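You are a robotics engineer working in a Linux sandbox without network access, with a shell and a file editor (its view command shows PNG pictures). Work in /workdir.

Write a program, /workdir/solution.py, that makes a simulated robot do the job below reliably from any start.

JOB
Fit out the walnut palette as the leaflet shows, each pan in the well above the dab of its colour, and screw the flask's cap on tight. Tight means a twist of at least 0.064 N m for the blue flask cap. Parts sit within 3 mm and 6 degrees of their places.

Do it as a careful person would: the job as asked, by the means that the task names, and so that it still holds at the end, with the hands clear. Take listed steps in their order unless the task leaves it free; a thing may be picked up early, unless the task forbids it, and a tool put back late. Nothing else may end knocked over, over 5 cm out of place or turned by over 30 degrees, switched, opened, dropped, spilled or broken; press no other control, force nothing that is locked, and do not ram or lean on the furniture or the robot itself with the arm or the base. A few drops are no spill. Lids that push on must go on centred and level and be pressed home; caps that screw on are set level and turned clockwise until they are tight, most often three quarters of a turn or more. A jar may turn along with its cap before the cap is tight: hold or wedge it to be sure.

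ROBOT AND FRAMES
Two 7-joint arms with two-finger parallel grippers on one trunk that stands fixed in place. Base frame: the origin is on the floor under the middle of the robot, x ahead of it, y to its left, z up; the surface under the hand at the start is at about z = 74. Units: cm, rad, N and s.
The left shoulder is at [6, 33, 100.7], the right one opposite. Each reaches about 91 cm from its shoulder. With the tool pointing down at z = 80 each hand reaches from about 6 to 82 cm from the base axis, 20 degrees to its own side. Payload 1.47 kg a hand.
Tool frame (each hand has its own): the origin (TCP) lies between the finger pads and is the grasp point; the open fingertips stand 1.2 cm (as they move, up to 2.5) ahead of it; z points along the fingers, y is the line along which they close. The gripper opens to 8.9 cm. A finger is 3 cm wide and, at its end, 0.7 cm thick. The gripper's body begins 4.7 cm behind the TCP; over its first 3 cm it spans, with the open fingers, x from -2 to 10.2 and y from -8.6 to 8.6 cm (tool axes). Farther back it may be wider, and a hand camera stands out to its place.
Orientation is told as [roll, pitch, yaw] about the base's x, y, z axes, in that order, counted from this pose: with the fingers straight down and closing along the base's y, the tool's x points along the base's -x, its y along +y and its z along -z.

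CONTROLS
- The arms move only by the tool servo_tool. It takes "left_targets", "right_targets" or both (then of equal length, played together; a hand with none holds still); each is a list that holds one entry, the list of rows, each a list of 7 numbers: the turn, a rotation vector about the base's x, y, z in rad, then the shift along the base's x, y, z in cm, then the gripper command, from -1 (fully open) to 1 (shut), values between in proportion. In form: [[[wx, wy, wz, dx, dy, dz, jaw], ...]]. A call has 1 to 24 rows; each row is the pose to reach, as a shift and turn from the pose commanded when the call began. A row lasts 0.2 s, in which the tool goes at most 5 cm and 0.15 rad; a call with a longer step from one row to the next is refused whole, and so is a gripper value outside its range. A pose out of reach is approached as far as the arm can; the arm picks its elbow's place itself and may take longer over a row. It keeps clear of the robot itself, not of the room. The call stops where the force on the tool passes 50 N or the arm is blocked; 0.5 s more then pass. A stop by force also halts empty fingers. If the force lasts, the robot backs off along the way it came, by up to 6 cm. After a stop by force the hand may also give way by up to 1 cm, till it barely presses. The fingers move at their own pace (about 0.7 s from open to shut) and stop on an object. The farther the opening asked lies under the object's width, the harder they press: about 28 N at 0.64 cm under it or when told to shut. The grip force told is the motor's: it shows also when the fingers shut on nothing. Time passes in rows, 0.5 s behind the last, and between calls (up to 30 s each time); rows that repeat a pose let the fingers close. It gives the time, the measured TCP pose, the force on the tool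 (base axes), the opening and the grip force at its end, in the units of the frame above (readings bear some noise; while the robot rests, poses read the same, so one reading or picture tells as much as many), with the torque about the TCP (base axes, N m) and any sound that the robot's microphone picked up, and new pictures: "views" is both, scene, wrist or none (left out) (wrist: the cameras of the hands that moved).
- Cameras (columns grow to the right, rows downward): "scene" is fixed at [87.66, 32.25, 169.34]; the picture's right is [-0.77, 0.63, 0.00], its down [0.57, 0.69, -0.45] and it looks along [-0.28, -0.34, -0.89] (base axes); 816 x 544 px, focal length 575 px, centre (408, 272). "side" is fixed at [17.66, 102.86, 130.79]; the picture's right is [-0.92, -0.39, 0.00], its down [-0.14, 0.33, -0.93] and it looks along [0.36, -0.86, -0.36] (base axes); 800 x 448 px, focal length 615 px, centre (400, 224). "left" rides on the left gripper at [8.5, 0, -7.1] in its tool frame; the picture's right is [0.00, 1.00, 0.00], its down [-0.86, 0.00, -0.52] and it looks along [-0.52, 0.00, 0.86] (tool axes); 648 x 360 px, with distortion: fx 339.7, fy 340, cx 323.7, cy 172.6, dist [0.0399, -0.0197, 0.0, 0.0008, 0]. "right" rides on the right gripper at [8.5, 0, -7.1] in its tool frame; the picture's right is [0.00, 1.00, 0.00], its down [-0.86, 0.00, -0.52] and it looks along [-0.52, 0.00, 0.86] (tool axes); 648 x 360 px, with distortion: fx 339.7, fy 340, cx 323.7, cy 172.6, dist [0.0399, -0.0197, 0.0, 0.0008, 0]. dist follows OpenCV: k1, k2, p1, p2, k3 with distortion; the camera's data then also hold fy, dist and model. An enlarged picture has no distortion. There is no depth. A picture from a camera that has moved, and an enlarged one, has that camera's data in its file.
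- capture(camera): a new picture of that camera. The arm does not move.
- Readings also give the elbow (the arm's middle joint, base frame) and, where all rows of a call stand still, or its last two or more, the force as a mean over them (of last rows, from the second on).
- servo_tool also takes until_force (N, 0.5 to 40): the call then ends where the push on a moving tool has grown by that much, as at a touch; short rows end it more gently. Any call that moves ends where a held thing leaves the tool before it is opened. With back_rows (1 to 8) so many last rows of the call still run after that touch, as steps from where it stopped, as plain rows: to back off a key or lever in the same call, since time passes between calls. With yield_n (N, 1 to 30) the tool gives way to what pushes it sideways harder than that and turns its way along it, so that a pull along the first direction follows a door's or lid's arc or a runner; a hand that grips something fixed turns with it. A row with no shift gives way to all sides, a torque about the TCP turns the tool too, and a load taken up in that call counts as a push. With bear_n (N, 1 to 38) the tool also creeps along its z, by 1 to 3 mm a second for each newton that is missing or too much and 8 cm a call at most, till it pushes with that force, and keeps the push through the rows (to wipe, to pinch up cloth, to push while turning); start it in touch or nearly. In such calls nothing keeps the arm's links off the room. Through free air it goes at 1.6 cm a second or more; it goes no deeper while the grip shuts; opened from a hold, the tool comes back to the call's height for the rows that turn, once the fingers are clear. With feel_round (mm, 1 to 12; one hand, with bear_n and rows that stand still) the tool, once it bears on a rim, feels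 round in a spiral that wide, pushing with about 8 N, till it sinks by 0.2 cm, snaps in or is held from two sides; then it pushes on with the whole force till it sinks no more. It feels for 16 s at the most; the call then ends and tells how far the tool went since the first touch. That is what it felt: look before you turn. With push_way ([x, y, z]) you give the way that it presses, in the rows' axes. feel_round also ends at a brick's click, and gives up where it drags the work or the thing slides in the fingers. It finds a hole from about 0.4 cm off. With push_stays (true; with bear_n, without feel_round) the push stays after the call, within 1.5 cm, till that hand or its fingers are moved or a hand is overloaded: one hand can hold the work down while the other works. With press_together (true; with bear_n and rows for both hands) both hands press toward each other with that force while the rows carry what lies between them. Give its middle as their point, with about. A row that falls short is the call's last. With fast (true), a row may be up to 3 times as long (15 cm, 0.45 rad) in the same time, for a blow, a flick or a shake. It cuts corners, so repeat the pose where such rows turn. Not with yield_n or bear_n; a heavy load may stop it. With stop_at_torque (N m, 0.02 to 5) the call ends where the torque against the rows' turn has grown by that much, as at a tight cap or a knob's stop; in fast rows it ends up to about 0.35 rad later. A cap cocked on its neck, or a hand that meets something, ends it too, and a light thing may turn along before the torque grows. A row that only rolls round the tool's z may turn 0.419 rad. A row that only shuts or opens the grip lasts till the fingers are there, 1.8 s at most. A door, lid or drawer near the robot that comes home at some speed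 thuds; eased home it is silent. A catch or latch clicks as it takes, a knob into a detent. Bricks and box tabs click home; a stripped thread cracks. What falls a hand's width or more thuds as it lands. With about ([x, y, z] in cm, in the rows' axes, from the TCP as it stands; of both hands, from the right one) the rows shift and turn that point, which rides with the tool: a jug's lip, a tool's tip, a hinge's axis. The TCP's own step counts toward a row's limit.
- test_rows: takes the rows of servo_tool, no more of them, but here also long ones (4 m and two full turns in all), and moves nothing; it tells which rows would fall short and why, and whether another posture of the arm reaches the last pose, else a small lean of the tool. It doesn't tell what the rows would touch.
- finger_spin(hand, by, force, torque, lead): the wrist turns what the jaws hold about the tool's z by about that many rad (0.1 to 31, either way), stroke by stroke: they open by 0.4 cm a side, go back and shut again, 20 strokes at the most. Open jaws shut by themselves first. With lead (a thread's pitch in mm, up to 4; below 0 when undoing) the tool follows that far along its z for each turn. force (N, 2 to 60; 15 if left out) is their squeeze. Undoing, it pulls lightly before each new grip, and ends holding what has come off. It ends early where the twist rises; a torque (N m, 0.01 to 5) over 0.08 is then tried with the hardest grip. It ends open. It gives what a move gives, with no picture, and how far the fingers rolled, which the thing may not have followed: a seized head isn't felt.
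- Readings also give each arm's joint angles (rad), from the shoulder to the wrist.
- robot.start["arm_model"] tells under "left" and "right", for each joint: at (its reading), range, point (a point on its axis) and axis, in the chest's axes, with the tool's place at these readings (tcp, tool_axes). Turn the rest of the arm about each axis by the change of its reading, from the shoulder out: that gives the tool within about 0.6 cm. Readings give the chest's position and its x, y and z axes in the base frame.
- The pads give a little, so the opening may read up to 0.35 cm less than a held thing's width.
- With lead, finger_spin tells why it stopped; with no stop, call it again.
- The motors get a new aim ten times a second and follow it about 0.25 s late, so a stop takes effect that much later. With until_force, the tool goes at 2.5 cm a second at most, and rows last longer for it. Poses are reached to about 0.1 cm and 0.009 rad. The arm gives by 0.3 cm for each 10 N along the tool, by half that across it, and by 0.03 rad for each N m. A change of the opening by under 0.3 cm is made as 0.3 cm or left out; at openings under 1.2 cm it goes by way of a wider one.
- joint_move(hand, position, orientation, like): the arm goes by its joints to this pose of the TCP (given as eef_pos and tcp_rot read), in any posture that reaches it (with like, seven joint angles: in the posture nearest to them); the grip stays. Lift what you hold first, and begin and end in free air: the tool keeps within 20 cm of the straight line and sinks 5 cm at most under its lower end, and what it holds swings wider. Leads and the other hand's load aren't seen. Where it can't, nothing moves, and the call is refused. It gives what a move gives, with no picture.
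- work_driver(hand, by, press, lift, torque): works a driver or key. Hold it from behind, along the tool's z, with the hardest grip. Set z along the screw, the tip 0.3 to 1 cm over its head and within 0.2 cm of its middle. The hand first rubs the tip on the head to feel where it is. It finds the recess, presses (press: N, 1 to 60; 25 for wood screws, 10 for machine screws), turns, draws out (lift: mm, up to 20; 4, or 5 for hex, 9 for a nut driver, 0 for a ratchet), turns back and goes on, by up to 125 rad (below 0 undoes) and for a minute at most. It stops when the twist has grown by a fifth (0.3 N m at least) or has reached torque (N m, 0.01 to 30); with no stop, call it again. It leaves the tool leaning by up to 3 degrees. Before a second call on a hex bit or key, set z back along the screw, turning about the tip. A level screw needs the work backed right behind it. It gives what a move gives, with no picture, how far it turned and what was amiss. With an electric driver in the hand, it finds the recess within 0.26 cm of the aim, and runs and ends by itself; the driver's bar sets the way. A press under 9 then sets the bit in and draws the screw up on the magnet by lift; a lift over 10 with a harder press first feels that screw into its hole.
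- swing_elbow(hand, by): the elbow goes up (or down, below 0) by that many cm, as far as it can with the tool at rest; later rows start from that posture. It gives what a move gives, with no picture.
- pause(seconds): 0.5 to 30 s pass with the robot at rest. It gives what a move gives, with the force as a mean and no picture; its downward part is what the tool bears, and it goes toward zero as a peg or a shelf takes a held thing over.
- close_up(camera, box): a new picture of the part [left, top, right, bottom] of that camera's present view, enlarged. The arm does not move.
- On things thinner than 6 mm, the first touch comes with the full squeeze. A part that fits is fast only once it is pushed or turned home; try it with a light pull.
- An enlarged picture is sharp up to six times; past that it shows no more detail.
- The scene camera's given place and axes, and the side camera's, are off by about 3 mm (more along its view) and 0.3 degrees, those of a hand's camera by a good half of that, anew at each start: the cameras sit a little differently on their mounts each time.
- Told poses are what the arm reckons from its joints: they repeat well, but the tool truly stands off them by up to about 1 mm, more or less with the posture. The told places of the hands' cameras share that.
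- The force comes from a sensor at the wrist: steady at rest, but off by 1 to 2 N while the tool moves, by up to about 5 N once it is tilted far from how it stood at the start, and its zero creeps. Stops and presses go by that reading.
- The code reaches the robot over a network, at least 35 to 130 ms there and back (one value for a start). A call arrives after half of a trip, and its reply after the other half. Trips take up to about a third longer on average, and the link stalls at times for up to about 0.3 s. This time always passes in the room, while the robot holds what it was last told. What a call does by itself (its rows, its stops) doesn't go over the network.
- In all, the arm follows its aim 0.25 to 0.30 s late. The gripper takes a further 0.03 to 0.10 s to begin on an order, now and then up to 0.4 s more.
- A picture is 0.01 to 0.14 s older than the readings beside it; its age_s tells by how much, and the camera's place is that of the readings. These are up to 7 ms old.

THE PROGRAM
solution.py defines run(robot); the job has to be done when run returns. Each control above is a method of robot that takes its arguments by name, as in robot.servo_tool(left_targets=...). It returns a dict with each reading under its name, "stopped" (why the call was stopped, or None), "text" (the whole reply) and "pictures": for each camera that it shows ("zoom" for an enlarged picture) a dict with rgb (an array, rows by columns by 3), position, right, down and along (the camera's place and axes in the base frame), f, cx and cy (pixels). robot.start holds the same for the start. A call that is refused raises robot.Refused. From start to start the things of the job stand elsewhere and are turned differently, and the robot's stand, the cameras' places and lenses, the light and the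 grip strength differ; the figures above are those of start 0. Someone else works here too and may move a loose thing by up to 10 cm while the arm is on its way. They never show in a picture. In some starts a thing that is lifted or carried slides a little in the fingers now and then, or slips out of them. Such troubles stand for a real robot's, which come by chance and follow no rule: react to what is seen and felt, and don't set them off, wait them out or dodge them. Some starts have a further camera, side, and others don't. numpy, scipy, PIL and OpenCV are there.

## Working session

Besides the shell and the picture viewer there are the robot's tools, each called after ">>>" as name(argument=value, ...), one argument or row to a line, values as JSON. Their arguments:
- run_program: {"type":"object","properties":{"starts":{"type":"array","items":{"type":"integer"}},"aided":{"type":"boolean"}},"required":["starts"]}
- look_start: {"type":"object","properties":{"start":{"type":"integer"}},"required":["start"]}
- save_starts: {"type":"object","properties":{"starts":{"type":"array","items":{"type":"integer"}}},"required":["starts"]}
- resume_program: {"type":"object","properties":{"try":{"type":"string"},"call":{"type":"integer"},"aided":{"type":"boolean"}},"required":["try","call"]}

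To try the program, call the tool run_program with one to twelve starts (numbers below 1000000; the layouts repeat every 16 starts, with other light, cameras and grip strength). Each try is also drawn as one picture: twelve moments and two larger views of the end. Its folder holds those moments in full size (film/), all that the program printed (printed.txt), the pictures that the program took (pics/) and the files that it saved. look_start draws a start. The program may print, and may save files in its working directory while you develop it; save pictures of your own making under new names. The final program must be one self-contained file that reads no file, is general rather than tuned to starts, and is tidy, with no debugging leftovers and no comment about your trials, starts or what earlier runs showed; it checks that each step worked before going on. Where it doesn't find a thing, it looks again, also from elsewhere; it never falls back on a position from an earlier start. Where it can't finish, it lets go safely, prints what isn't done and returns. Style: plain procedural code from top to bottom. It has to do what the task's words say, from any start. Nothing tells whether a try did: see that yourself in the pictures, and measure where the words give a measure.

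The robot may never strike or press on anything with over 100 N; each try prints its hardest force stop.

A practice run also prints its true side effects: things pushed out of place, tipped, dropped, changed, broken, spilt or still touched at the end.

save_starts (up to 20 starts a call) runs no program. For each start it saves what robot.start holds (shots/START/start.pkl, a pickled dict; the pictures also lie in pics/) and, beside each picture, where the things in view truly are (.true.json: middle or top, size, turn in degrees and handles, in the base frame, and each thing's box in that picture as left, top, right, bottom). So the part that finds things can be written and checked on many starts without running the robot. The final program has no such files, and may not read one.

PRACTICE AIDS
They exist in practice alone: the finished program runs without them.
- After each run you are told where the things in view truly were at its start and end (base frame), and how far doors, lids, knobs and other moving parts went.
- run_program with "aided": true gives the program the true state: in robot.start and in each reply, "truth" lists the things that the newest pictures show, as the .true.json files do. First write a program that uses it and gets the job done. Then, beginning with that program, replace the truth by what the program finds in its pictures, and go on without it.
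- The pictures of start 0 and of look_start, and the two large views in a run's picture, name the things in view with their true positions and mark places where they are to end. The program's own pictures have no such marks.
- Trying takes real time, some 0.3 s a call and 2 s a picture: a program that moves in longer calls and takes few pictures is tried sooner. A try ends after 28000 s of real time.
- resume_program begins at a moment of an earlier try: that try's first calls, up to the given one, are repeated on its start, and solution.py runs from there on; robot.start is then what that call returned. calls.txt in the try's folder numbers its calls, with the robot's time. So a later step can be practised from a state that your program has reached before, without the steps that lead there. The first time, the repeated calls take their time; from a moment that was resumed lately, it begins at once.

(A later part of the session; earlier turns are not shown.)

```bash
cd /workdir && python3 tmp/summ.py 014 190; grep -h sponge runs/014_start7/printed.txt | tail -12 | cut -c1-200
```

```text
== 014_start1
  tries  relays 0
   [43 100] stop right row 11 (right hand): the held thing left the tool;  [ 44.93 -18.3 81.8 ] [ 42.70 -18.85 81.69] [0.34 0.07 0.02 2.43 0. 0.62 0.33]
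   [43 100] FAILED purple False
   [67 137] FALLEN purple 4 score 0.85 at [ 50.20 -17.64 76.53] up [-0. 0. 1.] on palette [-7.06 0.44 2.53] from [ 44.94 -18.29 79.8 ]
   [67 137] PLAN purple left RESCUE cost 1.39 [ 50.20 -17.64] [47. -3.] lean 0.01 0.01 w 3.0
   [102 224] FALLEN purple 4 score 0.96 at [47.14 -3.11 74.44] up [0. 0. 1.] on palette [ -4.37 -14.22 0.19] from [47.40 -2.66 75. ]
   [244 444] hover black left merit 0.29 moved [0. 0. 0.] [-0.00 0.12 0.0
   [494 876 fingers rolled: 12.427 | strokes: 7 | stopped: the twist at the wrist rose to th
   All parts are in and the cap is tight.
== 014_start4
  tries cap2 relays 1
   [423 737 fingers rolled: 11.694 | strokes: 6 | stopped: the twist at the wrist rose to th
   All parts are in and the cap is tight.
== 014_start7
  tries spo2 relays 0
   [312 493] SEATED sponge [-0.57 0.04 -0.02] [-0.00 -0.01 -0.00] [0.97 0.77]
   [334 535] FALLEN sponge 4 score 0.92 at [60.76 -0.87 76.85] up [-0.30 -0.00 0.95] on palette [3.58 5.35 2.80] from [60.76 -0.48 78.05]
   [334 535] PLAN sponge left RESCUE cost 2.16 [60.76 -0.54] [40.98 9. ] lean 0.02 0.30 w 2.4
   [368 610] FALLEN sponge 4 score 1.03 at [41.14 9.11 75.20] up [-0. -0. 1.] on palette [ -5.85 -14.56 1.11] from [41.00 9.04 75.63]
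   [441 755] stop left row 5 (left hand): the held thing left the tool;  [61.1 1.4 83.49] [51.77 -6.98 83.49] [ 0.50 0.69 0.01 1.44 -0.02 1.00 -1.06]
   [441 755] FAILED cup False
   [467 807] FALLEN cup 4 score 0.78 at [72.89 2.46 75.51] up [ 0. 0. -1.] on palette [-0.08 17.36 1.48] from [61.11 1.41 81.49 ]
   [467 807] PLAN cup left RESCUE cost 12.01 [72.89 2.46] [ 60.4 -18. ] lean 1.00 0.55 w 3.8
   [503 906] FALLEN cup 4 score 0.92 at [ 61.98 -18.04 76.00] up [-0.00 1. 0. ] on palette [20.71 7.00 1.93] from [ 61.36 -17.91 75.34]
   [503 906] PLAN cup right RESCUE cost 3.26 [ 60.38 -18.05] [ 59. -18.35] lean 0.25 1.10 w 3.8
   [513 935] stop right row 22 (right hand): the arm was blocked (forearm on something outside);  [ 59.37 -18.93 78.27] [ 59. -19.24 78.28 ] [-0.67 0.83 0.72 1.87 0.58 0.82 -1.91]
   [516 938] stop right row 2 (right hand): the arm was blocked;  [ 59.13 -18.71 77.4 ] [ 59.41 -18.88 84.12] [-0.66 0.85 0.72 1.88 0.58 0.80 -1.92]
   [537 969] FALLEN cup 4 score 1.07 at [ 58.95 -18.57 75.66] up [-0. -0. 1.] on palette [21.30 4.01 1.59] from [ 59.40 -17.32 75.99]
   [616 1148 fingers rolled: 12.2 | strokes: 6 | stopped: the twist at the wrist rose to the 
   All parts are in and the cap is tight.
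== 014_start13
  tries  relays 3
   [128 231] no grip [-0.06 -0.03 -0.06]
   [150 264] FALLEN orange 4 score 0.98 at [71.98 2.43 74.86] up [-0.02 0.00 1. ] on palette [ -9.54 -15.44 0.77] from [62.06 2.86 74.58]
   [411 672] hover brush right merit 0.50 moved [0.14 0.16 0.00] [-0.04 0
   [450 723] SEATED cup [ 0.05 0.00 -0.00] [ 0.00 -0.05 -0. ] [0.87 1. ]
   [492 826 fingers rolled: 12.374 | strokes: 6 | stopped: the twist at the wrist rose to th
   All parts are in and the cap is tight.
[312 493] SEATED sponge [-0.578  0.046 -0.021] [-0.001 -0.012 -0.001] [0.975 0.772]
[334 535] FALLEN sponge 4 score 0.92 at [60.762 -0.879 76.859] up [-0.306 -0.008  0.952] on palette [3.58  5.351 2.805] from [60.763 -0.489 78.053]
[334 535] PLAN sponge left RESCUE cost 2.16 [60.761 -0.542] [40.988  9.   ] lean 0.02 0.30 w 2.4
[368 610] FALLEN sponge 4 score 1.03 at [41.149  9.112 75.206] up [-0. -0.  1.] on palette [ -5.85  -14.568   1.118] from [41.009  9.046 75.639]
[368 610] PLAN sponge right final cost 0.42 [41.11   9.032] [60.745 -1.554] lean 0.01 0.01 w 2.4
[374 633] hover sponge right merit 0.83 moved [-0.091 -0.001  0.002] [ 0.853  0.394  0.021  1.892 -0.003  0.855  0.878]
[382 647] over sponge True [0.923 0.258] [-0.048  0.043 -0.038] [0.711 0.69  0.74 ] slid [-0.723  0.018 -0.696 -0.     0.284 -0.   ]
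[387 653] insert sponge (-0.03, 0) left -0.19 -0.19
[391 657] SEATED sponge [ 0.102 -0.037 -0.001] [ 0.01  -0.004  0.007] [0.909 0.949]
[406 689] SEATED sponge [ 0.081 -0.017 -0.001] [-0.003 -0.002  0.003] [0.728 2.699]
[574 1031] SEATED sponge [ 0.1   -0.021  0.011] [ 0.001 -0.     0.003] [0.743 2.671]
[636 1180] SEATED sponge [ 0.119 -0.022  0.033] [-0.006 -0.007  0.001] [0.75  2.684]
```

```bash
cd /workdir && ls && ls dev tmp runs | head -150 && wc -l dev/p*.py solution.py
```

```text
dev
dev_bak1
mont.py
pics
runs
shots
solution.py
start0
tmp
dev:
base.py
build.py
dbg.py
ed.py
exp1.py
kin0.py
off.py
p0_head.py
p1_vision.py
p2_find.py
p2_grope.py
p3_arm.py
p4_plan.py
p4_rescue.py
p5_job.py
t1.py
t2.py
t3.py
t4.py
t5.py
util.py

runs:
002_start6
003_start0
004_start0
005_start0
006_start0
007_start0
009_start17
009_start18
009_start19
009_start20
009_start21
009_start23
009_start26
009_start27
009_start28
009_start29
009_start30
009_start31
010_start1
010_start4
011_start1
012_start0
012_start10
012_start11
012_start2
012_start3
012_start5
012_start6
012_start7
012_start8
012_start9
013_start12
013_start13
013_start14
013_start15
013_start17
013_start19
014_start1
014_start13
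014_start4
014_start7

tmp:
a.png
a1.py
a2.py
a3.py
a4.py
b.png
b1.py
b2.py
b3.py
b4.py
b5.py
b6.py
col.pkl
drops.py
f_12_0.pkl
f_12_0.png
f_12_1.pkl
f_12_1.png
f_12_2.pkl
f_12_2.png
f_12_3.pkl
f_12_3.png
f_12_4.pkl
f_12_4.png
f_12_5.pkl
f_12_5.png
f_12_6.pkl
f_12_6.png
f_12_7.pkl
f_12_7.png
f_12_8.pkl
f_12_8.png
f_13_0.pkl
f_13_0.png
f_13_1.pkl
f_13_1.png
f_13_2.pkl
f_13_2.png
f_13_3.pkl
f_13_3.png
f_13_4.pkl
f_13_4.png
f_13_5.pkl
f_13_5.png
f_13_6.pkl
f_13_6.png
f_13_7.pkl
f_13_7.png
f_13_8.pkl
f_13_8.png
f_14_0.pkl
f_14_0.png
f_14_1.pkl
f_14_1.png
f_14_2.pkl
f_14_2.png
f_14_3.pkl
f_14_3.png
f_14_4.pkl
f_14_4.png
f_14_5.pkl
f_14_5.png
f_14_6.pkl
f_14_6.png
f_14_7.pkl
f_14_7.png
f_15_0.pkl
f_15_0.png
f_15_1.pkl
f_15_1.png
f_15_2.pkl
f_15_2.png
f_15_3.pkl
f_15_3.png
f_15_4.pkl
f_15_4.png
f_15_5.pkl
f_15_5.png
f_15_6.pkl
f_15_6.png
f_17_0.pkl
f_17_0.png
f_17_1.pkl
   117 dev/p0_head.py
   224 dev/p1_vision.py
   190 dev/p2_find.py
   175 dev/p2_grope.py
   176 dev/p3_arm.py
   162 dev/p4_plan.py
    92 dev/p4_rescue.py
   437 dev/p5_job.py
  1593 solution.py
  3166 total
```

```bash
cd /workdir && cat dev/p0_head.py dev/p1_vision.py
```

```text
"""Fits out the walnut palette in the leaflet's order and screws the flask's cap on.

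Lengths are in cm. A pose is a 4 x 4 matrix in the base frame; a part's origin is the middle of its foot.
"""
import itertools

import cv2
import numpy as np
from scipy.ndimage import grey_closing, grey_erosion, grey_opening
from scipy.optimize import linear_sum_assignment
from scipy.spatial.transform import Rotation


# ---------------------------------------------------------------- geometry

def turn(vector):
    return cv2.Rodrigues(np.asarray(vector, float))[0]


def turn_vector(matrix):
    return Rotation.from_matrix(matrix[:3, :3]).as_rotvec()


def pose(place=(0, 0, 0), vector=(0, 0, 0)):
    matrix = np.eye(4)
    matrix[:3, :3], matrix[:3, 3] = turn(vector), place
    return matrix


def level(x, y, z, yaw):
    return pose((x, y, z), (0, 0, yaw))


def shifted(matrix, shift):
    return pose(shift) @ matrix


def apply(matrix, points):
    return np.asarray(points, float) @ matrix[:3, :3].T + matrix[:3, 3]


def yaw_of(matrix):
    return np.arctan2(matrix[1, 0] - matrix[0, 1], matrix[0, 0] + matrix[1, 1])


def apart(first, second):
    return np.linalg.norm(first[:2, 3] - second[:2, 3])


def wrap(angle):
    return (angle + np.pi) % (2 * np.pi) - np.pi


def box(length, width, low, high, radius=0.0, x=0.0, y=0.0):
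    """Corner points of a box whose edges are rounded with this radius."""
    ways = np.array([way for way in itertools.product((0, 0.5, 1), repeat=3) if max(way) == 1] if radius else [(1., 1, 1)])
    corner = np.array([length, width, high - low]) / 2 - radius + radius * ways / np.linalg.norm(ways, axis=1)[:, None]
    return np.vstack([corner * signs for signs in itertools.product((-1, 1), repeat=3)]) + (x, y, (low + high) / 2)


def drum(radius, low, high, x=0.0, y=0.0):
    angles = np.arange(40) * np.pi / 20
    return np.array([(x + radius * np.cos(a), y + radius * np.sin(a), z) for a in angles for z in {low, high}])


def rod(*stations):
    """A round body along x at the brush's height, from pairs of x and radius."""
    angles = np.arange(20) * np.pi / 10
    return np.array([(x, radius * np.cos(a), 0.6 + radius * np.sin(a)) for x, radius in stations for a in angles])


# ---------------------------------------------------------------- the kit

TABLE_Z = 74.0
PALETTE_HEIGHT = 2.0
WARM = ('purple', 'pink', 'red', 'orange', 'yellow')
COOL = ('black', 'brown', 'blue', 'teal', 'green')
ORDER = WARM + COOL + ('dish', 'sponge', 'brush', 'cup', 'flask', 'cap')
CAP_TORQUE = 0.1
WELLS = [(x, y) for y in (1.3, -4.5) for x in (-0.2, -2.7, -5.2, -7.7, -10.2)]
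DAB_BELOW_WELL = 2.15

# Every shape is a list of convex bodies; seen from above, a later body hides the earlier ones.
SHAPES = {
    'pan': [box(1.9, 3.0, 0, 1.14, 0.1), box(1.62, 2.72, 1.14, 1.18)],
    'dish': [box(4.0, 8.0, 0, 1.4, 0.12)] + [box(3.34, 2.22, 1.36, 1.36, y=y) for y in (-2.55, 0, 2.55)],
    'sponge': [box(4.0, 2.4, 0, 2.2, 0.33)],
    'sponge squeezed across': [box(4.0, 2.1, 0, 2.2, 0.33)],
    'sponge squeezed along': [box(3.65, 2.4, 0, 2.2, 0.33)],
    'brush': [rod((-6.25, 0.48), (-2, 0.56), (1.73, 0.6)), rod((1.73, 0.52), (3.75, 0.36)),
              rod((3.75, 0.36), (4.6, 0.4), (6.25, 0.03))],
    'cup': [drum(1.9, 0, 3.2), drum(1.82, 3.2, 3.2), drum(1.6, 3.2, 3.2)],
    'flask': [box(2.4, 4.4, 0, 5.2, 0.31), drum(0.85, 5.2, 6.4), drum(0.85, 6.4, 6.4)],
    'cap': [drum(0.92, 0, 0), np.vstack([drum(1.25, 0, 1.45), drum(1.15, 1.55, 1.55)])],
    'fingers': [box(3.16, 0.76, -4.9, 1.09, 0.05, y=y) for y in (-4.83, 4.83)],
    'palette': [box(25.6, 15.8, 0, 2), box(25.6, 15.8, 2, 2), box(12.76, 1.28, 2, 2, x=-5.2, y=6.0),
                box(4.12, 2.52, 2, 2, x=4.3, y=5.3), box(4.12, 8.12, 2, 2, x=4.3, y=-2.1),
                box(2.52, 4.52, 2, 2, x=9.8, y=3.7), drum(1.98, 2, 2, x=9.8, y=-3.5)]
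               + [box(2.02, 3.12, 2, 2, x=x, y=y) for x, y in WELLS]
               + [box(12.5, 1.0, 2.02, 2.02, x=-5.2, y=y - DAB_BELOW_WELL) for y in (1.3, -4.5)],
}
SIZES = {kind: np.ptp(np.vstack(bodies), axis=0) for kind, bodies in SHAPES.items()}
# Turn about the upright axis after which a thing looks the same; 0 for round things.
PERIODS = {'pan': np.pi, 'dish': np.pi, 'sponge': np.pi, 'flask': np.pi, 'brush': 2 * np.pi, 'palette': 2 * np.pi,
           'cup': 0, 'cap': 0}

# Colours on a scale where the table is a grey of 0.45.
COLOURS = {'purple': (0.43, 0.26, 0.58), 'pink': (0.82, 0.5, 0.64), 'red': (0.73, 0.2, 0.2), 'orange': (0.86, 0.49, 0.2),
           'yellow': (0.91, 0.83, 0.21), 'black': (0.18, 0.17, 0.17), 'brown': (0.47, 0.29, 0.19), 'blue': (0.21, 0.31, 0.7),
           'teal': (0.21, 0.58, 0.58), 'green': (0.28, 0.54, 0.22), 'sponge': (0.87, 0.69, 0.28), 'cap': (0.15, 0.27, 0.58),
           'brush': (0.55, 0.15, 0.15), 'dish': (0.62, 0.61, 0.59), 'flask': (0.84, 0.84, 0.83), 'cup': (0.35, 0.35, 0.35)}
KINDS = {name: 'pan' if name in WARM + COOL else name for name in COLOURS}
# The middle of each pocket on the palette, and how deep the pockets are.
POCKETS = {'dish': (4.3, -2.1), 'sponge': (4.3, 5.3), 'brush': (-5.2, 6.0), 'cup': (9.8, -3.5), 'flask': (9.8, 3.7)}
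DEPTHS = {'pan': 0.4, 'dish': 0.4, 'sponge': 0.8, 'brush': 0.4, 'cup': 0.8, 'flask': 1.4, 'cap': 0.55}
# How far over a part's foot the fingertips stay.
GRIP_HEIGHTS = {'pan': 0.53, 'dish': 0.6, 'sponge': 0.95, 'brush': 0.2, 'cup': 1.6, 'flask': 2.3, 'cap': 0.35}


# ---------------------------------------------------------------- pictures and edge fitting

def prepare(shot, tool, width):
    """A picture without distortion, with its edge directions and the fingers that stand in it."""
    lens = np.array([[shot['f'], 0, shot['cx'] - 0.5], [0, shot.get('fy', shot['f']), shot['cy'] - 0.5], [0, 0, 1]])
    rgb = np.asarray(shot['rgb'], np.float32)
    if shot.get('dist') is not None:
        maps = cv2.initUndistortRectifyMap(lens, np.array(shot['dist'], float), None, lens, rgb.shape[1::-1], cv2.CV_32FC1)
        rgb = np.clip(cv2.remap(rgb, *maps, cv2.INTER_CUBIC, borderMode=cv2.BORDER_REPLICATE), 0, 255)
    soft = cv2.GaussianBlur(rgb, (0, 0), 0.7)
    tone = np.log(soft + 25)
    tone = 0.6 * tone.mean(axis=2, keepdims=True) + 1.4 * (tone - tone.mean(axis=2, keepdims=True))
    across, down = cv2.Sobel(tone, -1, 1, 0) / 8, cv2.Sobel(tone, -1, 0, 1) / 8
    xx, yy, xy = (across * across).sum(axis=2), (down * down).sum(axis=2), (across * down).sum(axis=2)
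    tip = fingertip(width)
    knuckle = max(2.0, 3.6 - width / 4)
    finger = np.vstack([box(3.3, 1.3, tip + 0.2, tip + 0.2, y=width / 2 + 0.45),
                        box(3.6, knuckle, tip - 5.0, tip - 5.0, y=width / 2 - 0.2 + knuckle / 2)])
    return {'rgb': rgb, 'soft': soft, 'slope': np.sqrt(xx + yy), 'eye': np.array(shot['position'], float),
            'field': np.dstack([xx - yy, 2 * xy]) / (xx + yy + 0.015 ** 2)[..., None],
            'matrix': lens @ np.array([shot['right'], shot['down'], shot['along']], float),
            'tool': tool, 'fingers': [apply(tool, finger * (1, side, 1)) for side in (-1, 1)]}


def fingertip(width):
    """How far the fingertips stand ahead of the TCP at this opening."""
    return np.sqrt(5.5 ** 2 - (width / 2 - 0.9) ** 2) - 3.0


def project(picture, points):
    rays = (points - picture['eye']) @ picture['matrix'].T
    return rays[..., :2] / np.maximum(rays[..., 2:], 1e-3)


def on_plane(picture, pixels, z):
    rays = np.column_stack([pixels, np.ones(len(pixels))]) @ np.linalg.inv(picture['matrix']).T
    return picture['eye'] + rays * (z - picture['eye'][2]) / np.minimum(rays[:, 2:], -1e-3)


def in_frame(picture, pixels):
    return np.all((pixels > 7) & (pixels < np.array(picture['rgb'].shape[1::-1]) - 8), axis=-1)


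def sample(image, pixels):
    spots = np.ascontiguousarray(pixels, np.float32).reshape(len(pixels), -1, 2)
    values = cv2.remap(image, spots, None, cv2.INTER_LINEAR, borderMode=cv2.BORDER_REPLICATE)
    return values.reshape(pixels.shape[:-1] + image.shape[2:])


def bearing(picture, points):
    """Where the lines of sight to these points cross a level plane 1 cm under the camera."""
    rays = points - picture['eye']
    return rays[:, :2] / np.maximum(-rays[:, 2:], 0.3)


def rim(picture, body):
    """The corners of a convex body that make its outline, counterclockwise."""
    return body[cv2.convexHull(bearing(picture, body).astype(np.float32), returnPoints=False)[:, 0]]


def behind(picture, corners, points, margin=0.0):
    """Which points lie within the outline with these corners, widened by the margin (rad)."""
    ring, spots = bearing(picture, corners), bearing(picture, points)
    sides = np.roll(ring, -1, axis=0) - ring
    outward = sides[:, ::-1] * (1, -1) / (np.linalg.norm(sides, axis=1)[:, None] + 1e-12)
    return np.all(spots @ outward.T - (ring * outward).sum(axis=1) < margin + 1e-9, axis=1)


def over_relief(relief, points):
    """How high these points lie over a map of heights on a grid of millimetres."""
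    return points[..., 2] - sample(relief, (points[..., :2] + (0, 80)) * 10)


def in_sight(picture, points, cover):
    seen = in_frame(picture, project(picture, points))
    if 'relief' in picture:
        rays = (picture['eye'] - points) / np.linalg.norm(picture['eye'] - points, axis=1)[:, None]
        seen &= np.all(over_relief(picture['relief'], points[:, None] + np.arange(0.2, 6, 0.3)[:, None] * rays[:, None]) > 0, axis=1)
    for body in cover:
        seen &= ~behind(picture, rim(picture, body), points, 0.008)
    return seen


def bodies_of(kind, where):
    return [apply(where, body) for body in SHAPES[kind]]


def outline(picture, kind, where, spacing):
    """Points along the edges that a thing shows in this picture, and the edges' directions."""
    points, ways = np.zeros((0, 3)), np.zeros((0, 3))
    from_below = (picture['eye'] - where[:3, 3]) @ where[:3, 2] < SIZES[kind][2] / 2
    for body in SHAPES[kind][::-1 if from_below else 1]:
        corners = rim(picture, apply(where, body))
        if len(points) and np.ptp(body[:, 2]):
            clear = ~behind(picture, corners, points, 0.002)
            points, ways = points[clear], ways[clear]
        sides = np.roll(corners, -1, axis=0) - corners
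        lengths = np.linalg.norm(sides, axis=1) + 1e-9
        ends = np.cumsum(lengths)
        along = np.arange(spacing / 2, ends[-1], spacing)
        side = np.searchsorted(ends, along)
        way = sides[side] / lengths[side, None]
        points = np.vstack([points, corners[side] + way * (along - ends[side] + lengths[side])[:, None]])
        ways = np.vstack([ways, way])
    return points, ways


def normals_at(picture, points, ways):
    steps = project(picture, points + 0.01 * ways) - project(picture, points)
    return steps[:, ::-1] * (1, -1) / (np.linalg.norm(steps, axis=1)[:, None] + 1e-12)


def doubled(normals):
    return np.column_stack([normals[:, 0] ** 2 - normals[:, 1] ** 2, 2 * normals[:, 0] * normals[:, 1]])


def support(picture, kind, where, cover):
    """How well the picture's edges bear out this pose (up to 1), and the share of the outline in sight."""
    points, ways = outline(picture, kind, where, 0.2)
    seen = in_sight(picture, points, cover)
    if seen.sum() < 8:
        return 0.0, 0.0
    points, ways = points[seen], ways[seen]
    agreement = sample(picture['field'], project(picture, points)) * doubled(normals_at(picture, points, ways))
    return agreement.sum(axis=1).mean(), seen.mean()


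def search(picture, kind, guesses, axes, radius, step, cover=()):
    """The score and pose that do best among the guesses, each shifted by up to the radius along two axes."""
    line = np.arange(-round(radius / step), round(radius / step) + 1) * step
    shifts = np.array(list(itertools.product(line, line))) @ axes
    field = cv2.GaussianBlur(picture['field'], (0, 0), 0.4 * step * pixels_per_cm(picture, guesses[0]))
    field[painted(picture, cover)] = field[[0, -1]] = field[:, [0, -1]] = 0
    best = (-1.0, guesses[0])
    for guess in guesses:
        points, ways = outline(picture, kind, guess, SIZES[kind].max() / 14)
        values = sample(field, project(picture, points + shifts[:, None]))
        scores = values.reshape(len(shifts), -1) @ doubled(normals_at(picture, points, ways)).ravel() / len(points)
        if scores.max() > best[0]:
            best = (scores.max(), shifted(guess, shifts[scores.argmax()]))
    return best


def search_level(picture, kind, guess, yaws, radius, step, cover):
    guesses = [pose(guess[:3, 3], (0, 0, yaw)) @ shifted(guess, -guess[:3, 3]) for yaw in yaws]
    return search(picture, kind, guesses, np.eye(3)[:2], radius, step, cover)


def pixels_per_cm(picture, where):
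    return np.linalg.norm(np.cross(*picture['matrix'][::2])) / np.linalg.norm(where[:3, 3] - picture['eye'])


def edge_offsets(picture, pixels, normals, reach):
    """Along each normal: how far off the nearest clear edge lies, in pixels, and how much to trust it."""
    offsets = np.arange(-np.ceil(2 * reach) - 3, np.ceil(2 * reach) + 3.5, 0.5)
    lines = pixels[:, None] + offsets[:, None] * normals[:, None]
    profile = sum(sample(picture['soft'], lines + side * normals[:, None, ::-1] * (1, -1)) for side in (-1, 0, 1)) / 3
    slope = np.linalg.norm(profile[:, 2:] - profile[:, :-2], axis=2)
    before, middle, after = slope[:, :-2], slope[:, 1:-1], slope[:, 2:]
    trust = middle ** 2 / (middle ** 2 + 6.0 ** 2) * ((middle >= before) & (middle > after))
    pick = np.arange(len(pixels)), (trust * middle ** 0.3 * np.exp(-0.5 * (offsets[2:-2] / reach) ** 2)).argmax(axis=1)
    fine = 0.25 * (before - after)[pick] / np.minimum((before - 2 * middle + after)[pick], -1e-6)
    return offsets[2:-2][pick[1]] + np.clip(fine, -0.25, 0.25), trust[pick]


def fit(views, kind, start, spread, prior=None, reach=0.2):
    """Draws a thing's outline onto the edges of the views, which are pairs of a picture and what hides things in it.

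    The spread tells how far it may shift along and turn about its own axes, counted from the prior pose.
    """
    where, prior = start, start if prior is None else prior
    for share in (1, 1, 0.7, 0.5, 0.35, 0.25, 0.2, 0.2):
        away = np.linalg.inv(prior) @ where
        matrix = np.diag(1 / np.square(spread))
        vector = -matrix @ np.r_[away[:3, 3], turn_vector(away)]
        for picture, cover in views:
            scale = pixels_per_cm(picture, where)
            points, ways = outline(picture, kind, where, max(3 / scale, SIZES[kind].max() / 150))
            seen = in_sight(picture, points, cover)
            if seen.sum() < 8:
                continue
            points, normals = points[seen], normals_at(picture, points[seen], ways[seen])
            pixels, window = project(picture, points), max(1.0, share * reach * scale)
            offsets, trust = edge_offsets(picture, pixels, normals, window)
            motions = [np.tile(axis, (len(points), 1)) for axis in where[:3, :3].T]
            motions += [np.cross(axis, points - where[:3, 3]) for axis in where[:3, :3].T]
            slopes = np.column_stack([((project(picture, points + 1e-4 * motion) - pixels) * normals).sum(axis=1) * 1e4
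                                      for motion in motions])
            weights = 0.3 * trust / (1 + (offsets / (0.7 * window)) ** 2) ** 2
            matrix += slopes.T @ (slopes * weights[:, None])
            vector += slopes.T @ (offsets * weights)
        change = np.linalg.solve(matrix, vector)
        where = where @ pose(change[:3], change[3:])
    return where


def painted(picture, bodies):
    mask = np.zeros(picture['rgb'].shape[:2], np.uint8)
    for body in bodies:
        pixels = project(picture, rim(picture, body))
        if np.abs(pixels).max() < 1e4:
            cv2.fillConvexPoly(mask, (pixels * 8).round().astype(np.int32), 1, shift=3)
    return mask > 0


def find_table(picture):
    """Marks the large, smooth, grey parts of a picture, and notes their colour as its white."""
    tone = np.log(cv2.GaussianBlur(picture['rgb'], (0, 0), 1.5) + 10)
    tint = tone[..., ::2] - tone[..., 1:2]
    picture['open'] = ~painted(picture, picture['fingers'])
    smooth = (cv2.GaussianBlur(picture['slope'], (0, 0), 1.0) < 0.022) & picture['open']
    plain = smooth & (np.abs(tint).max(axis=2) < 0.2)
    grey, light = np.median(tint[plain], axis=0), np.median(tone[plain])
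    off = np.linalg.norm(tint - grey, axis=2)
    _, labels, stats, _ = cv2.connectedComponentsWithStats((smooth & (off < 0.18)).astype(np.uint8), connectivity=4)
    least = 40 * (340 / (picture['eye'][2] - TABLE_Z)) ** 2
    table = np.zeros(smooth.shape, bool)
    for label in np.flatnonzero(stats[1:, cv2.CC_STAT_AREA] > least) + 1:
        part = labels == label
        if np.percentile(off[part], 20) < 0.05 and np.percentile(tone[part], 80) > light - 0.8:
            table |= part
    picture['table'], picture['white'] = table, np.exp([grey[0], 0, grey[1]])
```

```bash
cd /workdir && cat dev/p2_find.py dev/p2_grope.py
```

```text
# ---------------------------------------------------------------- finding things

ON_TABLE = (1.0, 1.0, 0.03, 0.002, 0.002, 0.3)
CELL = 0.5
CELLS = np.dstack(np.meshgrid(np.arange(15, 105, CELL), np.arange(-80, 80, CELL), TABLE_Z, indexing='ij')).reshape(180, 320, 3)


def colour_at(picture, points):
    return np.median(sample(picture['rgb'], project(picture, points)), axis=0)


def colour_misfit(picture, seen, beside, ground, name):
    """How far a colour seen is from the named one, allowing for glare and overexposure, next to a grey of known shade."""
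    light = (beside / picture['white']).mean()
    glare = np.array([0, 0.02, 0.05, 0.1, 0.16, 0.25, 0.4, 0.6, 0.9])[:, None, None]
    gain = np.linspace(-0.3, 0.3, 13)[:, None]
    expected = light * picture['white'] * np.exp(gain) * ((np.power(COLOURS[name], 2.2) + glare) / (ground ** 2.2 + glare)) ** (1 / 2.2)
    misfit = np.linalg.norm(np.minimum(expected, 250) - np.minimum(seen, 250), axis=2) * ground / light
    return (misfit + 0.25 * np.abs(gain.T)).min()


def judge(picture, kind, where):
    """For every part of this kind: how well it explains what the picture shows at this pose."""
    shape = painted(picture, bodies_of(kind, where))
    distance = cv2.distanceTransform((~shape).astype(np.uint8), cv2.DIST_L2, 3) / pixels_per_cm(picture, where)
    around = (distance > 0.7) & (distance < 1.1) & picture['open']
    table = around & picture['table']
    beside = np.median(picture['rgb'][table if table.any() else picture['table']], axis=0)
    patch = np.array([(x, y, SIZES[kind][2]) for x in (-0.4, 0, 0.4) for y in (-0.7, -0.3, 0, 0.3, 0.7)])
    if kind == 'brush':
        patch = np.array([(x, 0, 0.6) for x in np.arange(-5.5, 1.5, 0.5)])
    seen = colour_at(picture, apply(where, patch))
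    merit = support(picture, kind, where, picture['fingers'])[0] - 0.4 * max(0.0, 0.8 - table.sum() / max(around.sum(), 1))
    if kind == 'pan':
        paint = cv2.dilate(painted(picture, bodies_of(kind, where)[1:]).astype(np.uint8), np.ones((3, 3), np.uint8)) > 0
        wall = picture['rgb'][shape & ~paint] / picture['white']
        if len(wall) > 8:
            merit -= max(0.0, np.median(np.ptp(wall, axis=1) / (wall.max(axis=1) + 1)) - 0.35)
    misfits = {name: colour_misfit(picture, seen, beside, 0.45, name) for name in KINDS if KINDS[name] == kind}
    merits = {name: merit - (0.3 if kind in ('cup', 'dish') else 2) * min(misfit, 0.25) for name, misfit in misfits.items()}
    return merits, pixels_per_cm(picture, where) ** 2 * (0.15 if np.sort(seen)[1] > 240 else 1.0)


def patches(mask, size):
    """Areas and middles of the parts of a mask that are wider than this many pixels."""
    disc = cv2.getStructuringElement(cv2.MORPH_ELLIPSE, (size, size))
    count, labels, _, middles = cv2.connectedComponentsWithStats(cv2.erode(mask.astype(np.uint8), disc), connectivity=4)
    areas = np.bincount(cv2.dilate(labels.astype(np.float32), disc).astype(int).ravel(), minlength=count)
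    return list(zip(areas[1:], middles[1:]))


def sightings(picture, kinds):
    """Merits, kinds and poses that may explain the patches which break the table's grey."""
    mask = ~picture['table'] & picture['open']
    spots = patches(mask, 5)
    for width in (1.3, 2.4):
        spots += [(area, middle) for area, middle in patches(mask, int(width * 340 / (picture['eye'][2] - TABLE_Z)) | 1)
                  if all(np.linalg.norm(middle - other) > 5 or area < 0.6 * size for size, other in spots)]
    found = []
    for (area, middle), kind in itertools.product(spots, kinds):
        x, y, _ = on_plane(picture, [middle], TABLE_Z + SIZES[kind][2] / 2)[0]
        guess = level(x, y, TABLE_Z, 0)
        expected = cv2.dilate(painted(picture, bodies_of(kind, guess)).astype(np.uint8), np.ones((5, 5), np.uint8)).sum()
        if not 0.55 * expected < area < 2.6 * expected or pixels_per_cm(picture, guess) < 4.5:
            continue
        yaws = np.arange(0, PERIODS[kind] or 0.01, 0.45 / SIZES[kind][:2].max())
        score, where = search_level(picture, kind, guess, yaws, 1.2, 0.2, picture['fingers'])
        if score > 0.35:
            where = fit([(picture, picture['fingers'])], kind, where, ON_TABLE)
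            merit = max(judge(picture, kind, where)[0].values())
            if merit > 0.35 and support(picture, kind, where, picture['fingers'])[1] > 0.8:
                found.append((merit, kind, where))
    return found


def review(thing, picture):
    """Adds what a picture tells about a thing, and returns False if the table is bare in its place."""
    kind, fingers = thing['kind'], picture['fingers']
    if support(picture, kind, thing['pose'], fingers)[1] < 0.8 or pixels_per_cm(picture, thing['pose']) < 4.5:
        return True
    where = search_level(picture, kind, thing['pose'], (0,), 0.6, 0.15, fingers)[1]
    where = fit([(picture, fingers)], kind, where, ON_TABLE)
    edges = support(picture, kind, where, fingers)[0]
    if edges < 0.3 and picture['table'][painted(picture, bodies_of(kind, thing['pose']))].mean() > 0.7:
        return False
    merits, weight = judge(picture, kind, where)
    share = weight / (weight + thing['weight'])
    thing['merits'] = {name: share * merit + (1 - share) * thing['merits'].get(name, 0) for name, merit in merits.items()}
    thing['weight'] = min(thing['weight'] + weight, 400)
    if edges > 0.5 and share > 0.25:
        thing['pose'] = where
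    return True


def absorb(job, pictures):
    """Brings the chart of the table and the list of loose things up to date."""
    kinds = sorted({KINDS[name] for name in KINDS if name not in job['placed']})
    found = []
    for picture in pictures:
        find_table(picture)
        pixels = project(picture, CELLS).reshape(-1, 2)
        inside = np.flatnonzero(in_frame(picture, pixels))
        columns, rows = pixels[inside].round().astype(int).T
        job['seen'].flat[inside] += picture['open'][rows, columns]
        job['bare'].flat[inside] += picture['table'][rows, columns]
        found += sightings(picture, kinds) if picture['table'].any() else []
    if 'palette' in job:
        found = [sighting for sighting in found if np.any(np.abs((np.linalg.inv(job['palette']) @ sighting[2])[:2, 3]) > SIZES['palette'][:2] / 2)]
    for _, kind, where in sorted(found, key=lambda sighting: -sighting[0]):
        twins = [thing for thing in job['things'] if thing['kind'] == kind and apart(thing['pose'], where) < 2]
        if not any(apart(thing['pose'], where) < 0.7 and yaw_gap(kind, thing['pose'], where) < 0.2 for thing in twins):
            job['things'].append({'kind': kind, 'pose': where, 'merits': {}, 'weight': 0.0})
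    job['things'] = [thing for thing in job['things']
                     if all(review(thing, picture) for picture in pictures if picture['table'].any()) and thing['merits']]


def yaw_gap(kind, first, second):
    period = PERIODS[kind]
    return abs(wrap((yaw_of(first) - yaw_of(second)) * 2 * np.pi / period)) * period / (2 * np.pi) if period else 0.0


def loose_parts(job):
    """Which of the things seen is which of the parts that are still to be placed."""
    things = []
    for thing in sorted(job['things'], key=lambda thing: -max(thing['merits'].values())):
        if all(apart(thing['pose'], other['pose']) > 1.7 for other in things):
            things.append(thing)
    names = [name for name in KINDS if name not in job['placed'] and name != job['held']]
    gains = np.array([[max(0.0, thing['merits'].get(name, 0) - 0.45) for thing in things] for name in names])
    gains = gains.reshape(len(names), len(things))
    return {names[i]: things[j] for i, j in zip(*linear_sum_assignment(-gains)) if gains[i, j] > 0}


def placed_bodies(job, palette, leave=None):
    return [body for name, where in job['placed'].items() if name != leave for body in bodies_of(KINDS[name], palette @ where)]


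def track_palette(job, picture, guess, cover, radius=0.8):
    """Notes the palette's pose if the picture shows it close to the guess."""
    guess = level(*guess[:2, 3], TABLE_Z, yaw_of(guess))
    cover = cover + placed_bodies(job, guess)
    found = search_level(picture, 'palette', guess, np.arange(-4, 5) * 0.015 * radius, radius, 0.1 * radius + 0.04, cover)[1]
    fits = [fit([(picture, cover)], 'palette', start, (1.0, 1.0, 0.1, 0.003, 0.003, 0.1)) for start in (guess, found)]
    (edges, share), where = max(((support(picture, 'palette', where, cover), where) for where in fits), key=lambda entry: entry[0])
    job['quality'] = (edges, share)  # DBG
    if edges > 0.5 and share > 0.06:
        job['palette'] = where
        return True
    return False


def find_palette(job, pictures, cover=()):
    """Tries the walnut-coloured patches of the palette's size, the likeliest first."""
    tries = []
    for picture in pictures:
        tone = np.log(picture['soft'] / picture['white'] + 10)
        wood = ((tone[..., 0] - tone[..., 1] > 0.15) & picture['open']).astype(np.uint8)
        for area, middle in patches(cv2.morphologyEx(wood, cv2.MORPH_CLOSE, np.ones((11, 11), np.uint8)), 15):
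            guess = level(*on_plane(picture, [middle], TABLE_Z + PALETTE_HEIGHT)[0, :2], TABLE_Z, 0)
            fill = area / painted(picture, bodies_of('palette', guess)[:1]).sum(initial=1)
            if 0.4 < fill < 1.5 and in_frame(picture, middle) and pixels_per_cm(picture, guess) > 5:
                tries.append((abs(fill - 1) + 0.02 * np.linalg.norm(guess[:2, 3] - (55, 0)), picture, guess))
    for _, picture, guess in sorted(tries, key=lambda entry: entry[0])[:8]:
        hidden = picture['fingers'] + list(cover)
        score, where = search_level(picture, 'palette', guess, np.arange(0, 2 * np.pi, 0.05), 6.0, 0.5, hidden)
        if score > 0.2 and support(picture, 'palette', where, hidden)[1] > 0.4 and track_palette(job, picture, where, hidden):
            return True
    return False


def read_dabs(job, pictures):
    """The well that belongs to each colour. Where the dabs are hard to make out, the leaflet's plan tips the scale."""
    colours = WARM + COOL
    misfits, weights = -0.04 * np.eye(10), np.ones(10)
    for picture in pictures:
        if support(picture, 'palette', job['palette'], picture['fingers'])[1] < 0.4:
            continue
        where = fit([(picture, picture['fingers'])], 'palette', job['palette'], ON_TABLE, reach=0.4)
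        for well, (x, y) in enumerate(WELLS):
            dab, paper = [apply(where, [(x + dx, y - DAB_BELOW_WELL + dy, PALETTE_HEIGHT) for dx in steps for dy in (-0.1, 0, 0.1)])
                          for steps in ((-0.3, 0, 0.3), (-1.15, 1.15))]
            if in_sight(picture, paper, picture['fingers']).all():
                seen, beside = colour_at(picture, dab), colour_at(picture, paper)
                weight = 0.1 if beside.min() > 240 else 1.0
                misfits[well] += weight * np.array([colour_misfit(picture, seen, beside, 0.85, name) for name in colours])
                misfits[well, well] -= 0.04 * weight
                weights[well] += weight
    return {colours[colour]: WELLS[well] for well, colour in zip(*linear_sum_assignment(misfits / weights[:, None]))}


# ---------------------------------------------------------------- finding parts that have fallen

def middle_of(kind, where):
    return apply(where, (0, 0, SIZES[kind][2] / 2))


def turned(kind, where, vector):
    """A part's pose after a turn about its middle."""
    return pose(middle_of(kind, where), vector) @ shifted(where, -middle_of(kind, where))


def known_bodies(job, leave):
    loose = [bodies_of(KINDS[name], thing['pose']) for name, thing in loose_parts(job).items() if name != leave]
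    return placed_bodies(job, job['palette'], leave) + sum(loose, [])


def relief_of(job, leave):
    """A map of the heights of the table, the palette with its pockets, and all known parts but one."""
    relief = np.full((1600, 1100), TABLE_Z, np.float32)
    pockets = [bodies_of(KINDS[name], job['palette'] @ seat_of(job, name))[0] for name in job['seats']]
    for bodies, pick in ((bodies_of('palette', job['palette'])[:1], np.max), (pockets, np.min), (known_bodies(job, leave), np.max)):
        for body in bodies:
            cv2.fillConvexPoly(relief, cv2.convexHull(((body[:, :2] + (0, 80)) * 10).round().astype(np.int32)), float(pick(body[:, 2])))
    return cv2.erode(relief, np.ones((3, 3), np.uint8))


def mark_oddities(job, name, picture):
    """Marks what in a picture is neither table nor wood nor a known part, and mutes all other edges."""
    palette = bodies_of('palette', job['palette'])
    known = known_bodies(job, name) + palette[-2:]
    expected, board = [cv2.dilate(painted(picture, bodies).astype(np.uint8), np.ones((5, 5), np.uint8)) > 0 for bodies in (known, palette[:1])]
    tone = np.log(picture['soft'] / picture['white'] + 10)
    red, blue = tone[..., 0] - tone[..., 1], tone[..., 1] - tone[..., 2]
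    wood = board & (red > 0.13) & (red < 0.75) & (blue > 0.25 * red) & (blue < 1.3 * red)
    picture['odd'] = (np.select([picture['table'], expected, wood], [-1.0, 0.3, -0.5], 1.0) * picture['open']).astype(np.float32)
    loudness = np.where(cv2.dilate(picture['odd'], np.ones((5, 5), np.uint8)) > 0, 1.0, 0.4) * picture['open']
    for body in known + palette[:2]:
        cv2.polylines(loudness, [(project(picture, rim(picture, body)).clip(-2e3, 2e3) * 8).astype(np.int32)], True, 0.3, 3, shift=3)
    loudness[[0, -1]] = loudness[:, [0, -1]] = 0
    picture['novel'] = picture['field'] * loudness[..., None].astype(np.float32)


def ways_to_lie(kind):
    """For each face that a part may lie on: its poses at all turns, with its middle at the origin."""
    faces = [((0, 0, 0), PERIODS[kind]), ((np.pi, 0, 0), PERIODS[kind]), ((np.pi / 2, 0, 0), 2 * np.pi), ((0, np.pi / 2, 0), 2 * np.pi)]
    if kind == 'brush':
        faces = [((0, slope, 0), 2 * np.pi) for slope in (0, 0.16, -0.16)]
    for vector, period in faces[:4 if PERIODS[kind] else 3]:
        yield [level(0, 0, 0, yaw) @ pose(vector=vector) @ pose((0, 0, -SIZES[kind][2] / 2))
               for yaw in np.arange(0, period or 0.1, max(0.6 / SIZES[kind].max(), 0.08))]


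def match(pictures, kind, guesses, shifts, blur):
    """The pose that does best in all the pictures, among the guesses moved by each of the shifts."""
    fields = [cv2.GaussianBlur(picture['novel'], (0, 0), blur * pixels_per_cm(picture, guesses[0])) for picture in pictures]
    best = (-np.inf, guesses[0])
    for guess in guesses:
        scores = np.zeros(len(shifts))
        for picture, field in zip(pictures, fields):
            points, ways = outline(picture, kind, guess, SIZES[kind].max() / 10)
            values = sample(field, project(picture, points + shifts[:, None]))
            scores += values.reshape(len(shifts), -1) @ doubled(normals_at(picture, points, ways)).ravel() / len(points) ** 0.5
        if scores.max() > best[0]:
            best = (scores.max(), shifted(guess, shifts[scores.argmax()]))
    return best[1]


def refit(pictures, kind, where, play):
    """Fits a pose to all the pictures; it may tilt by about the play (rad)."""
    spins = (play + 0.2 * np.abs(where[2, :3])) * (kind != 'brush', 1, PERIODS[kind] > 0) + 0.002
    return fit([(picture, picture['fingers']) for picture in pictures], kind, where, np.r_[0.5, 0.5, 0.5, spins])


def settle(pictures, kind, where):
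    """Tilts, turns and shifts a rough pose until it fits all the pictures."""
    step = 0.12 + SIZES[kind].max() / 30
    shifts = np.array(list(itertools.product(range(-2, 3), repeat=3))) * step
    for angle in np.array([1.0, 0.6, 0.35]) * (0.22 if kind in ('brush', 'dish') else 0.35):
        guesses = [turned(kind, where, np.multiply(way, angle)) for way in itertools.product((-1, 0, 1), repeat=3)]
        where = match(pictures, kind, guesses, shifts * (0.5 + angle), 0.4 * step)
    if kind == 'brush':
        where = turned(kind, where, where[:3, 0] * np.arctan2(-where[2, 1], where[2, 2]))
    return refit(pictures, kind, where, 0.15)


def face_up(kind, where):
    """The normal, in the part's own axes, of the face that is on top once it has tipped onto a level surface, and how surely so."""
    up = where[2, :3]
    if kind == 'brush':
        return np.array([0.0, 0.0, 1.0]), 1.0
    faces = np.eye(3) if PERIODS[kind] else np.array([np.r_[up[:2] / (np.linalg.norm(up[:2]) + 1e-9), 0], (0, 0, 1)])
    pulls = np.abs(faces @ (up / SIZES[kind]))
    return faces[pulls.argmax()] * np.sign(faces[pulls.argmax()] @ up), 1 - np.sort(pulls)[-2] / pulls.max()


def flattened(kind, where):
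    return turned(kind, where, Rotation.align_vectors([(0, 0, 1)], [where[:3, :3] @ face_up(kind, where)[0]])[0].as_rotvec())


def colour_mark(picture, name, where):
    """A bonus where the colour in the picture suits a part at this pose, a penalty where it does not."""
    kind, beside = KINDS[name], np.median(picture['rgb'][picture['table']], axis=0)
    if kind == 'brush':
        seen = colour_at(picture, apply(where, [(x, 0, 0.6) for x in np.arange(-5.5, 1.5, 0.5)]))
        return 0.1 - 2 * min(colour_misfit(picture, seen, beside, 0.45, name), 0.2)
    if kind != 'pan':
        return 0.0
    facing = where[:3, 2] @ (picture['eye'] - where[:3, 3]) / np.linalg.norm(picture['eye'] - where[:3, 3])
    seen = colour_at(picture, apply(where, box(0.8, 1.6, *[SIZES['pan'][2] * (facing > 0)] * 2)))
    paint, white = [colour_misfit(picture, seen, beside, 0.45, colour) for colour in (name, 'flask')]
    return facing * np.clip(white - paint, -0.15, 0.15) - abs(facing) * min(paint, white, 0.3)


def credit(pictures, name, where):
    """How well a part at this pose explains the pictures and rests on what is there; about 1 for a good match."""
    kind, marks, shares = KINDS[name], [], []
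    for picture in pictures:
        points, ways = outline(picture, kind, where, 0.2)
        hull = rim(picture, np.vstack(bodies_of(kind, where)))
        detail = 1.0 if kind == 'pan' else 0.2 * len(points) / np.linalg.norm(hull - np.roll(hull, 1, axis=0), axis=1).sum()
        seen = in_sight(picture, points, picture['fingers'])
        if seen.mean() > 0.25:
            pixels, normals, scale = project(picture, points[seen]), normals_at(picture, points[seen], ways[seen]), pixels_per_cm(picture, where)
            edges = ((sample(picture['field'], pixels) + sample(picture['novel'], pixels)) * doubled(normals)).sum(axis=1).mean() / 2
            misses = np.minimum(np.abs(edge_offsets(picture, pixels, normals, 2.0)[0]) / scale, 0.2)
            marks.append(0.5 + (edges - 0.45) * np.sqrt(detail) - 5 * np.mean(misses ** 2) + colour_mark(picture, name, where))
            shares.append(seen.mean())
    gap = over_relief(pictures[0]['relief'], cloud(kind, where)).min()
    flat = np.allclose(flattened(kind, where), where, atol=0.03)
    return np.dot(marks, shares) / max(sum(shares), 1.0) - 0.5 * max(0.0, abs(gap) - 0.25) + 0.05 * flat + 0.02 * abs(where[2, 2])


def odd_spots(job, name, pictures, near):
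    """Points within 22 cm of a place where the middle of a fallen part might be, the likeliest first."""
    size = SIZES[KINDS[name]]
    step = 0.12 + size.max() / 30
    line, relief = np.arange(-22, 22, step), relief_of(job, name)
    spots = np.stack(np.meshgrid(line + near[0], line + near[1], TABLE_Z + np.arange(0.55, 8, step)), axis=-1)
    odd, views = 0.0, 0.0
    for picture in pictures:
        picture['relief'] = relief
        mark_oddities(job, name, picture)
        pixels = project(picture, spots)
        inside = in_frame(picture, pixels)
        odd = odd + inside * sample(cv2.GaussianBlur(picture['odd'], (0, 0), 2 * size.min()), pixels)
        views = views + inside * sample(picture['open'].astype(np.float32), pixels)
    odd, heights = odd / np.maximum(views, 2), over_relief(relief, spots)
    keep = (odd > 0.05) & (heights > 0.3 * size.min()) & (heights < size.max() / 2 + 1.5)
    return spots[keep][np.argsort(-odd[keep] / (1 + (np.linalg.norm(spots[keep][:, :2] - near[:2], axis=1) / 10) ** 2))]


def find_fallen(job, name, pictures, near):
    """The credit and the pose of a part that lies anyhow near a place."""
    kind, spots, found = KINDS[name], odd_spots(job, name, pictures, near), []

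    def consider(rough):
        tilted = settle(pictures, kind, rough)
        for where in (tilted, refit(pictures, kind, flattened(kind, tilted), 0), refit(pictures, kind, flattened(kind, rough), 0)):
            found.append((credit(pictures, name, where), where))
        found.sort(key=lambda entry: -entry[0])

    consider(job['palette'] @ seat_of(job, name))
    for _ in range(10):
        if len(spots) and found[0][0] < 0.85:
            close = np.linalg.norm(spots[:, :2] - spots[0, :2], axis=1) < 1.5 + SIZES[kind].max() / 3
            for guesses in ways_to_lie(kind):
                consider(match(pictures, kind, [shifted(guess, spots[0]) for guess in guesses], spots[close][:1500] - spots[0],
                               0.05 + SIZES[kind].max() / 75))
            spots = spots[~close]
    consider(turned(kind, found[0][1], np.pi * found[0][1][:3, 2 if kind == 'brush' else 1]))
    job['all'] = [(0, c, w) for c, w in found]  # DBG
    score, where = found[0]
    return score, turned(kind, where, np.pi * where[:3, 0]) if kind == 'sponge' and where[2, 2] < 0 else where
```

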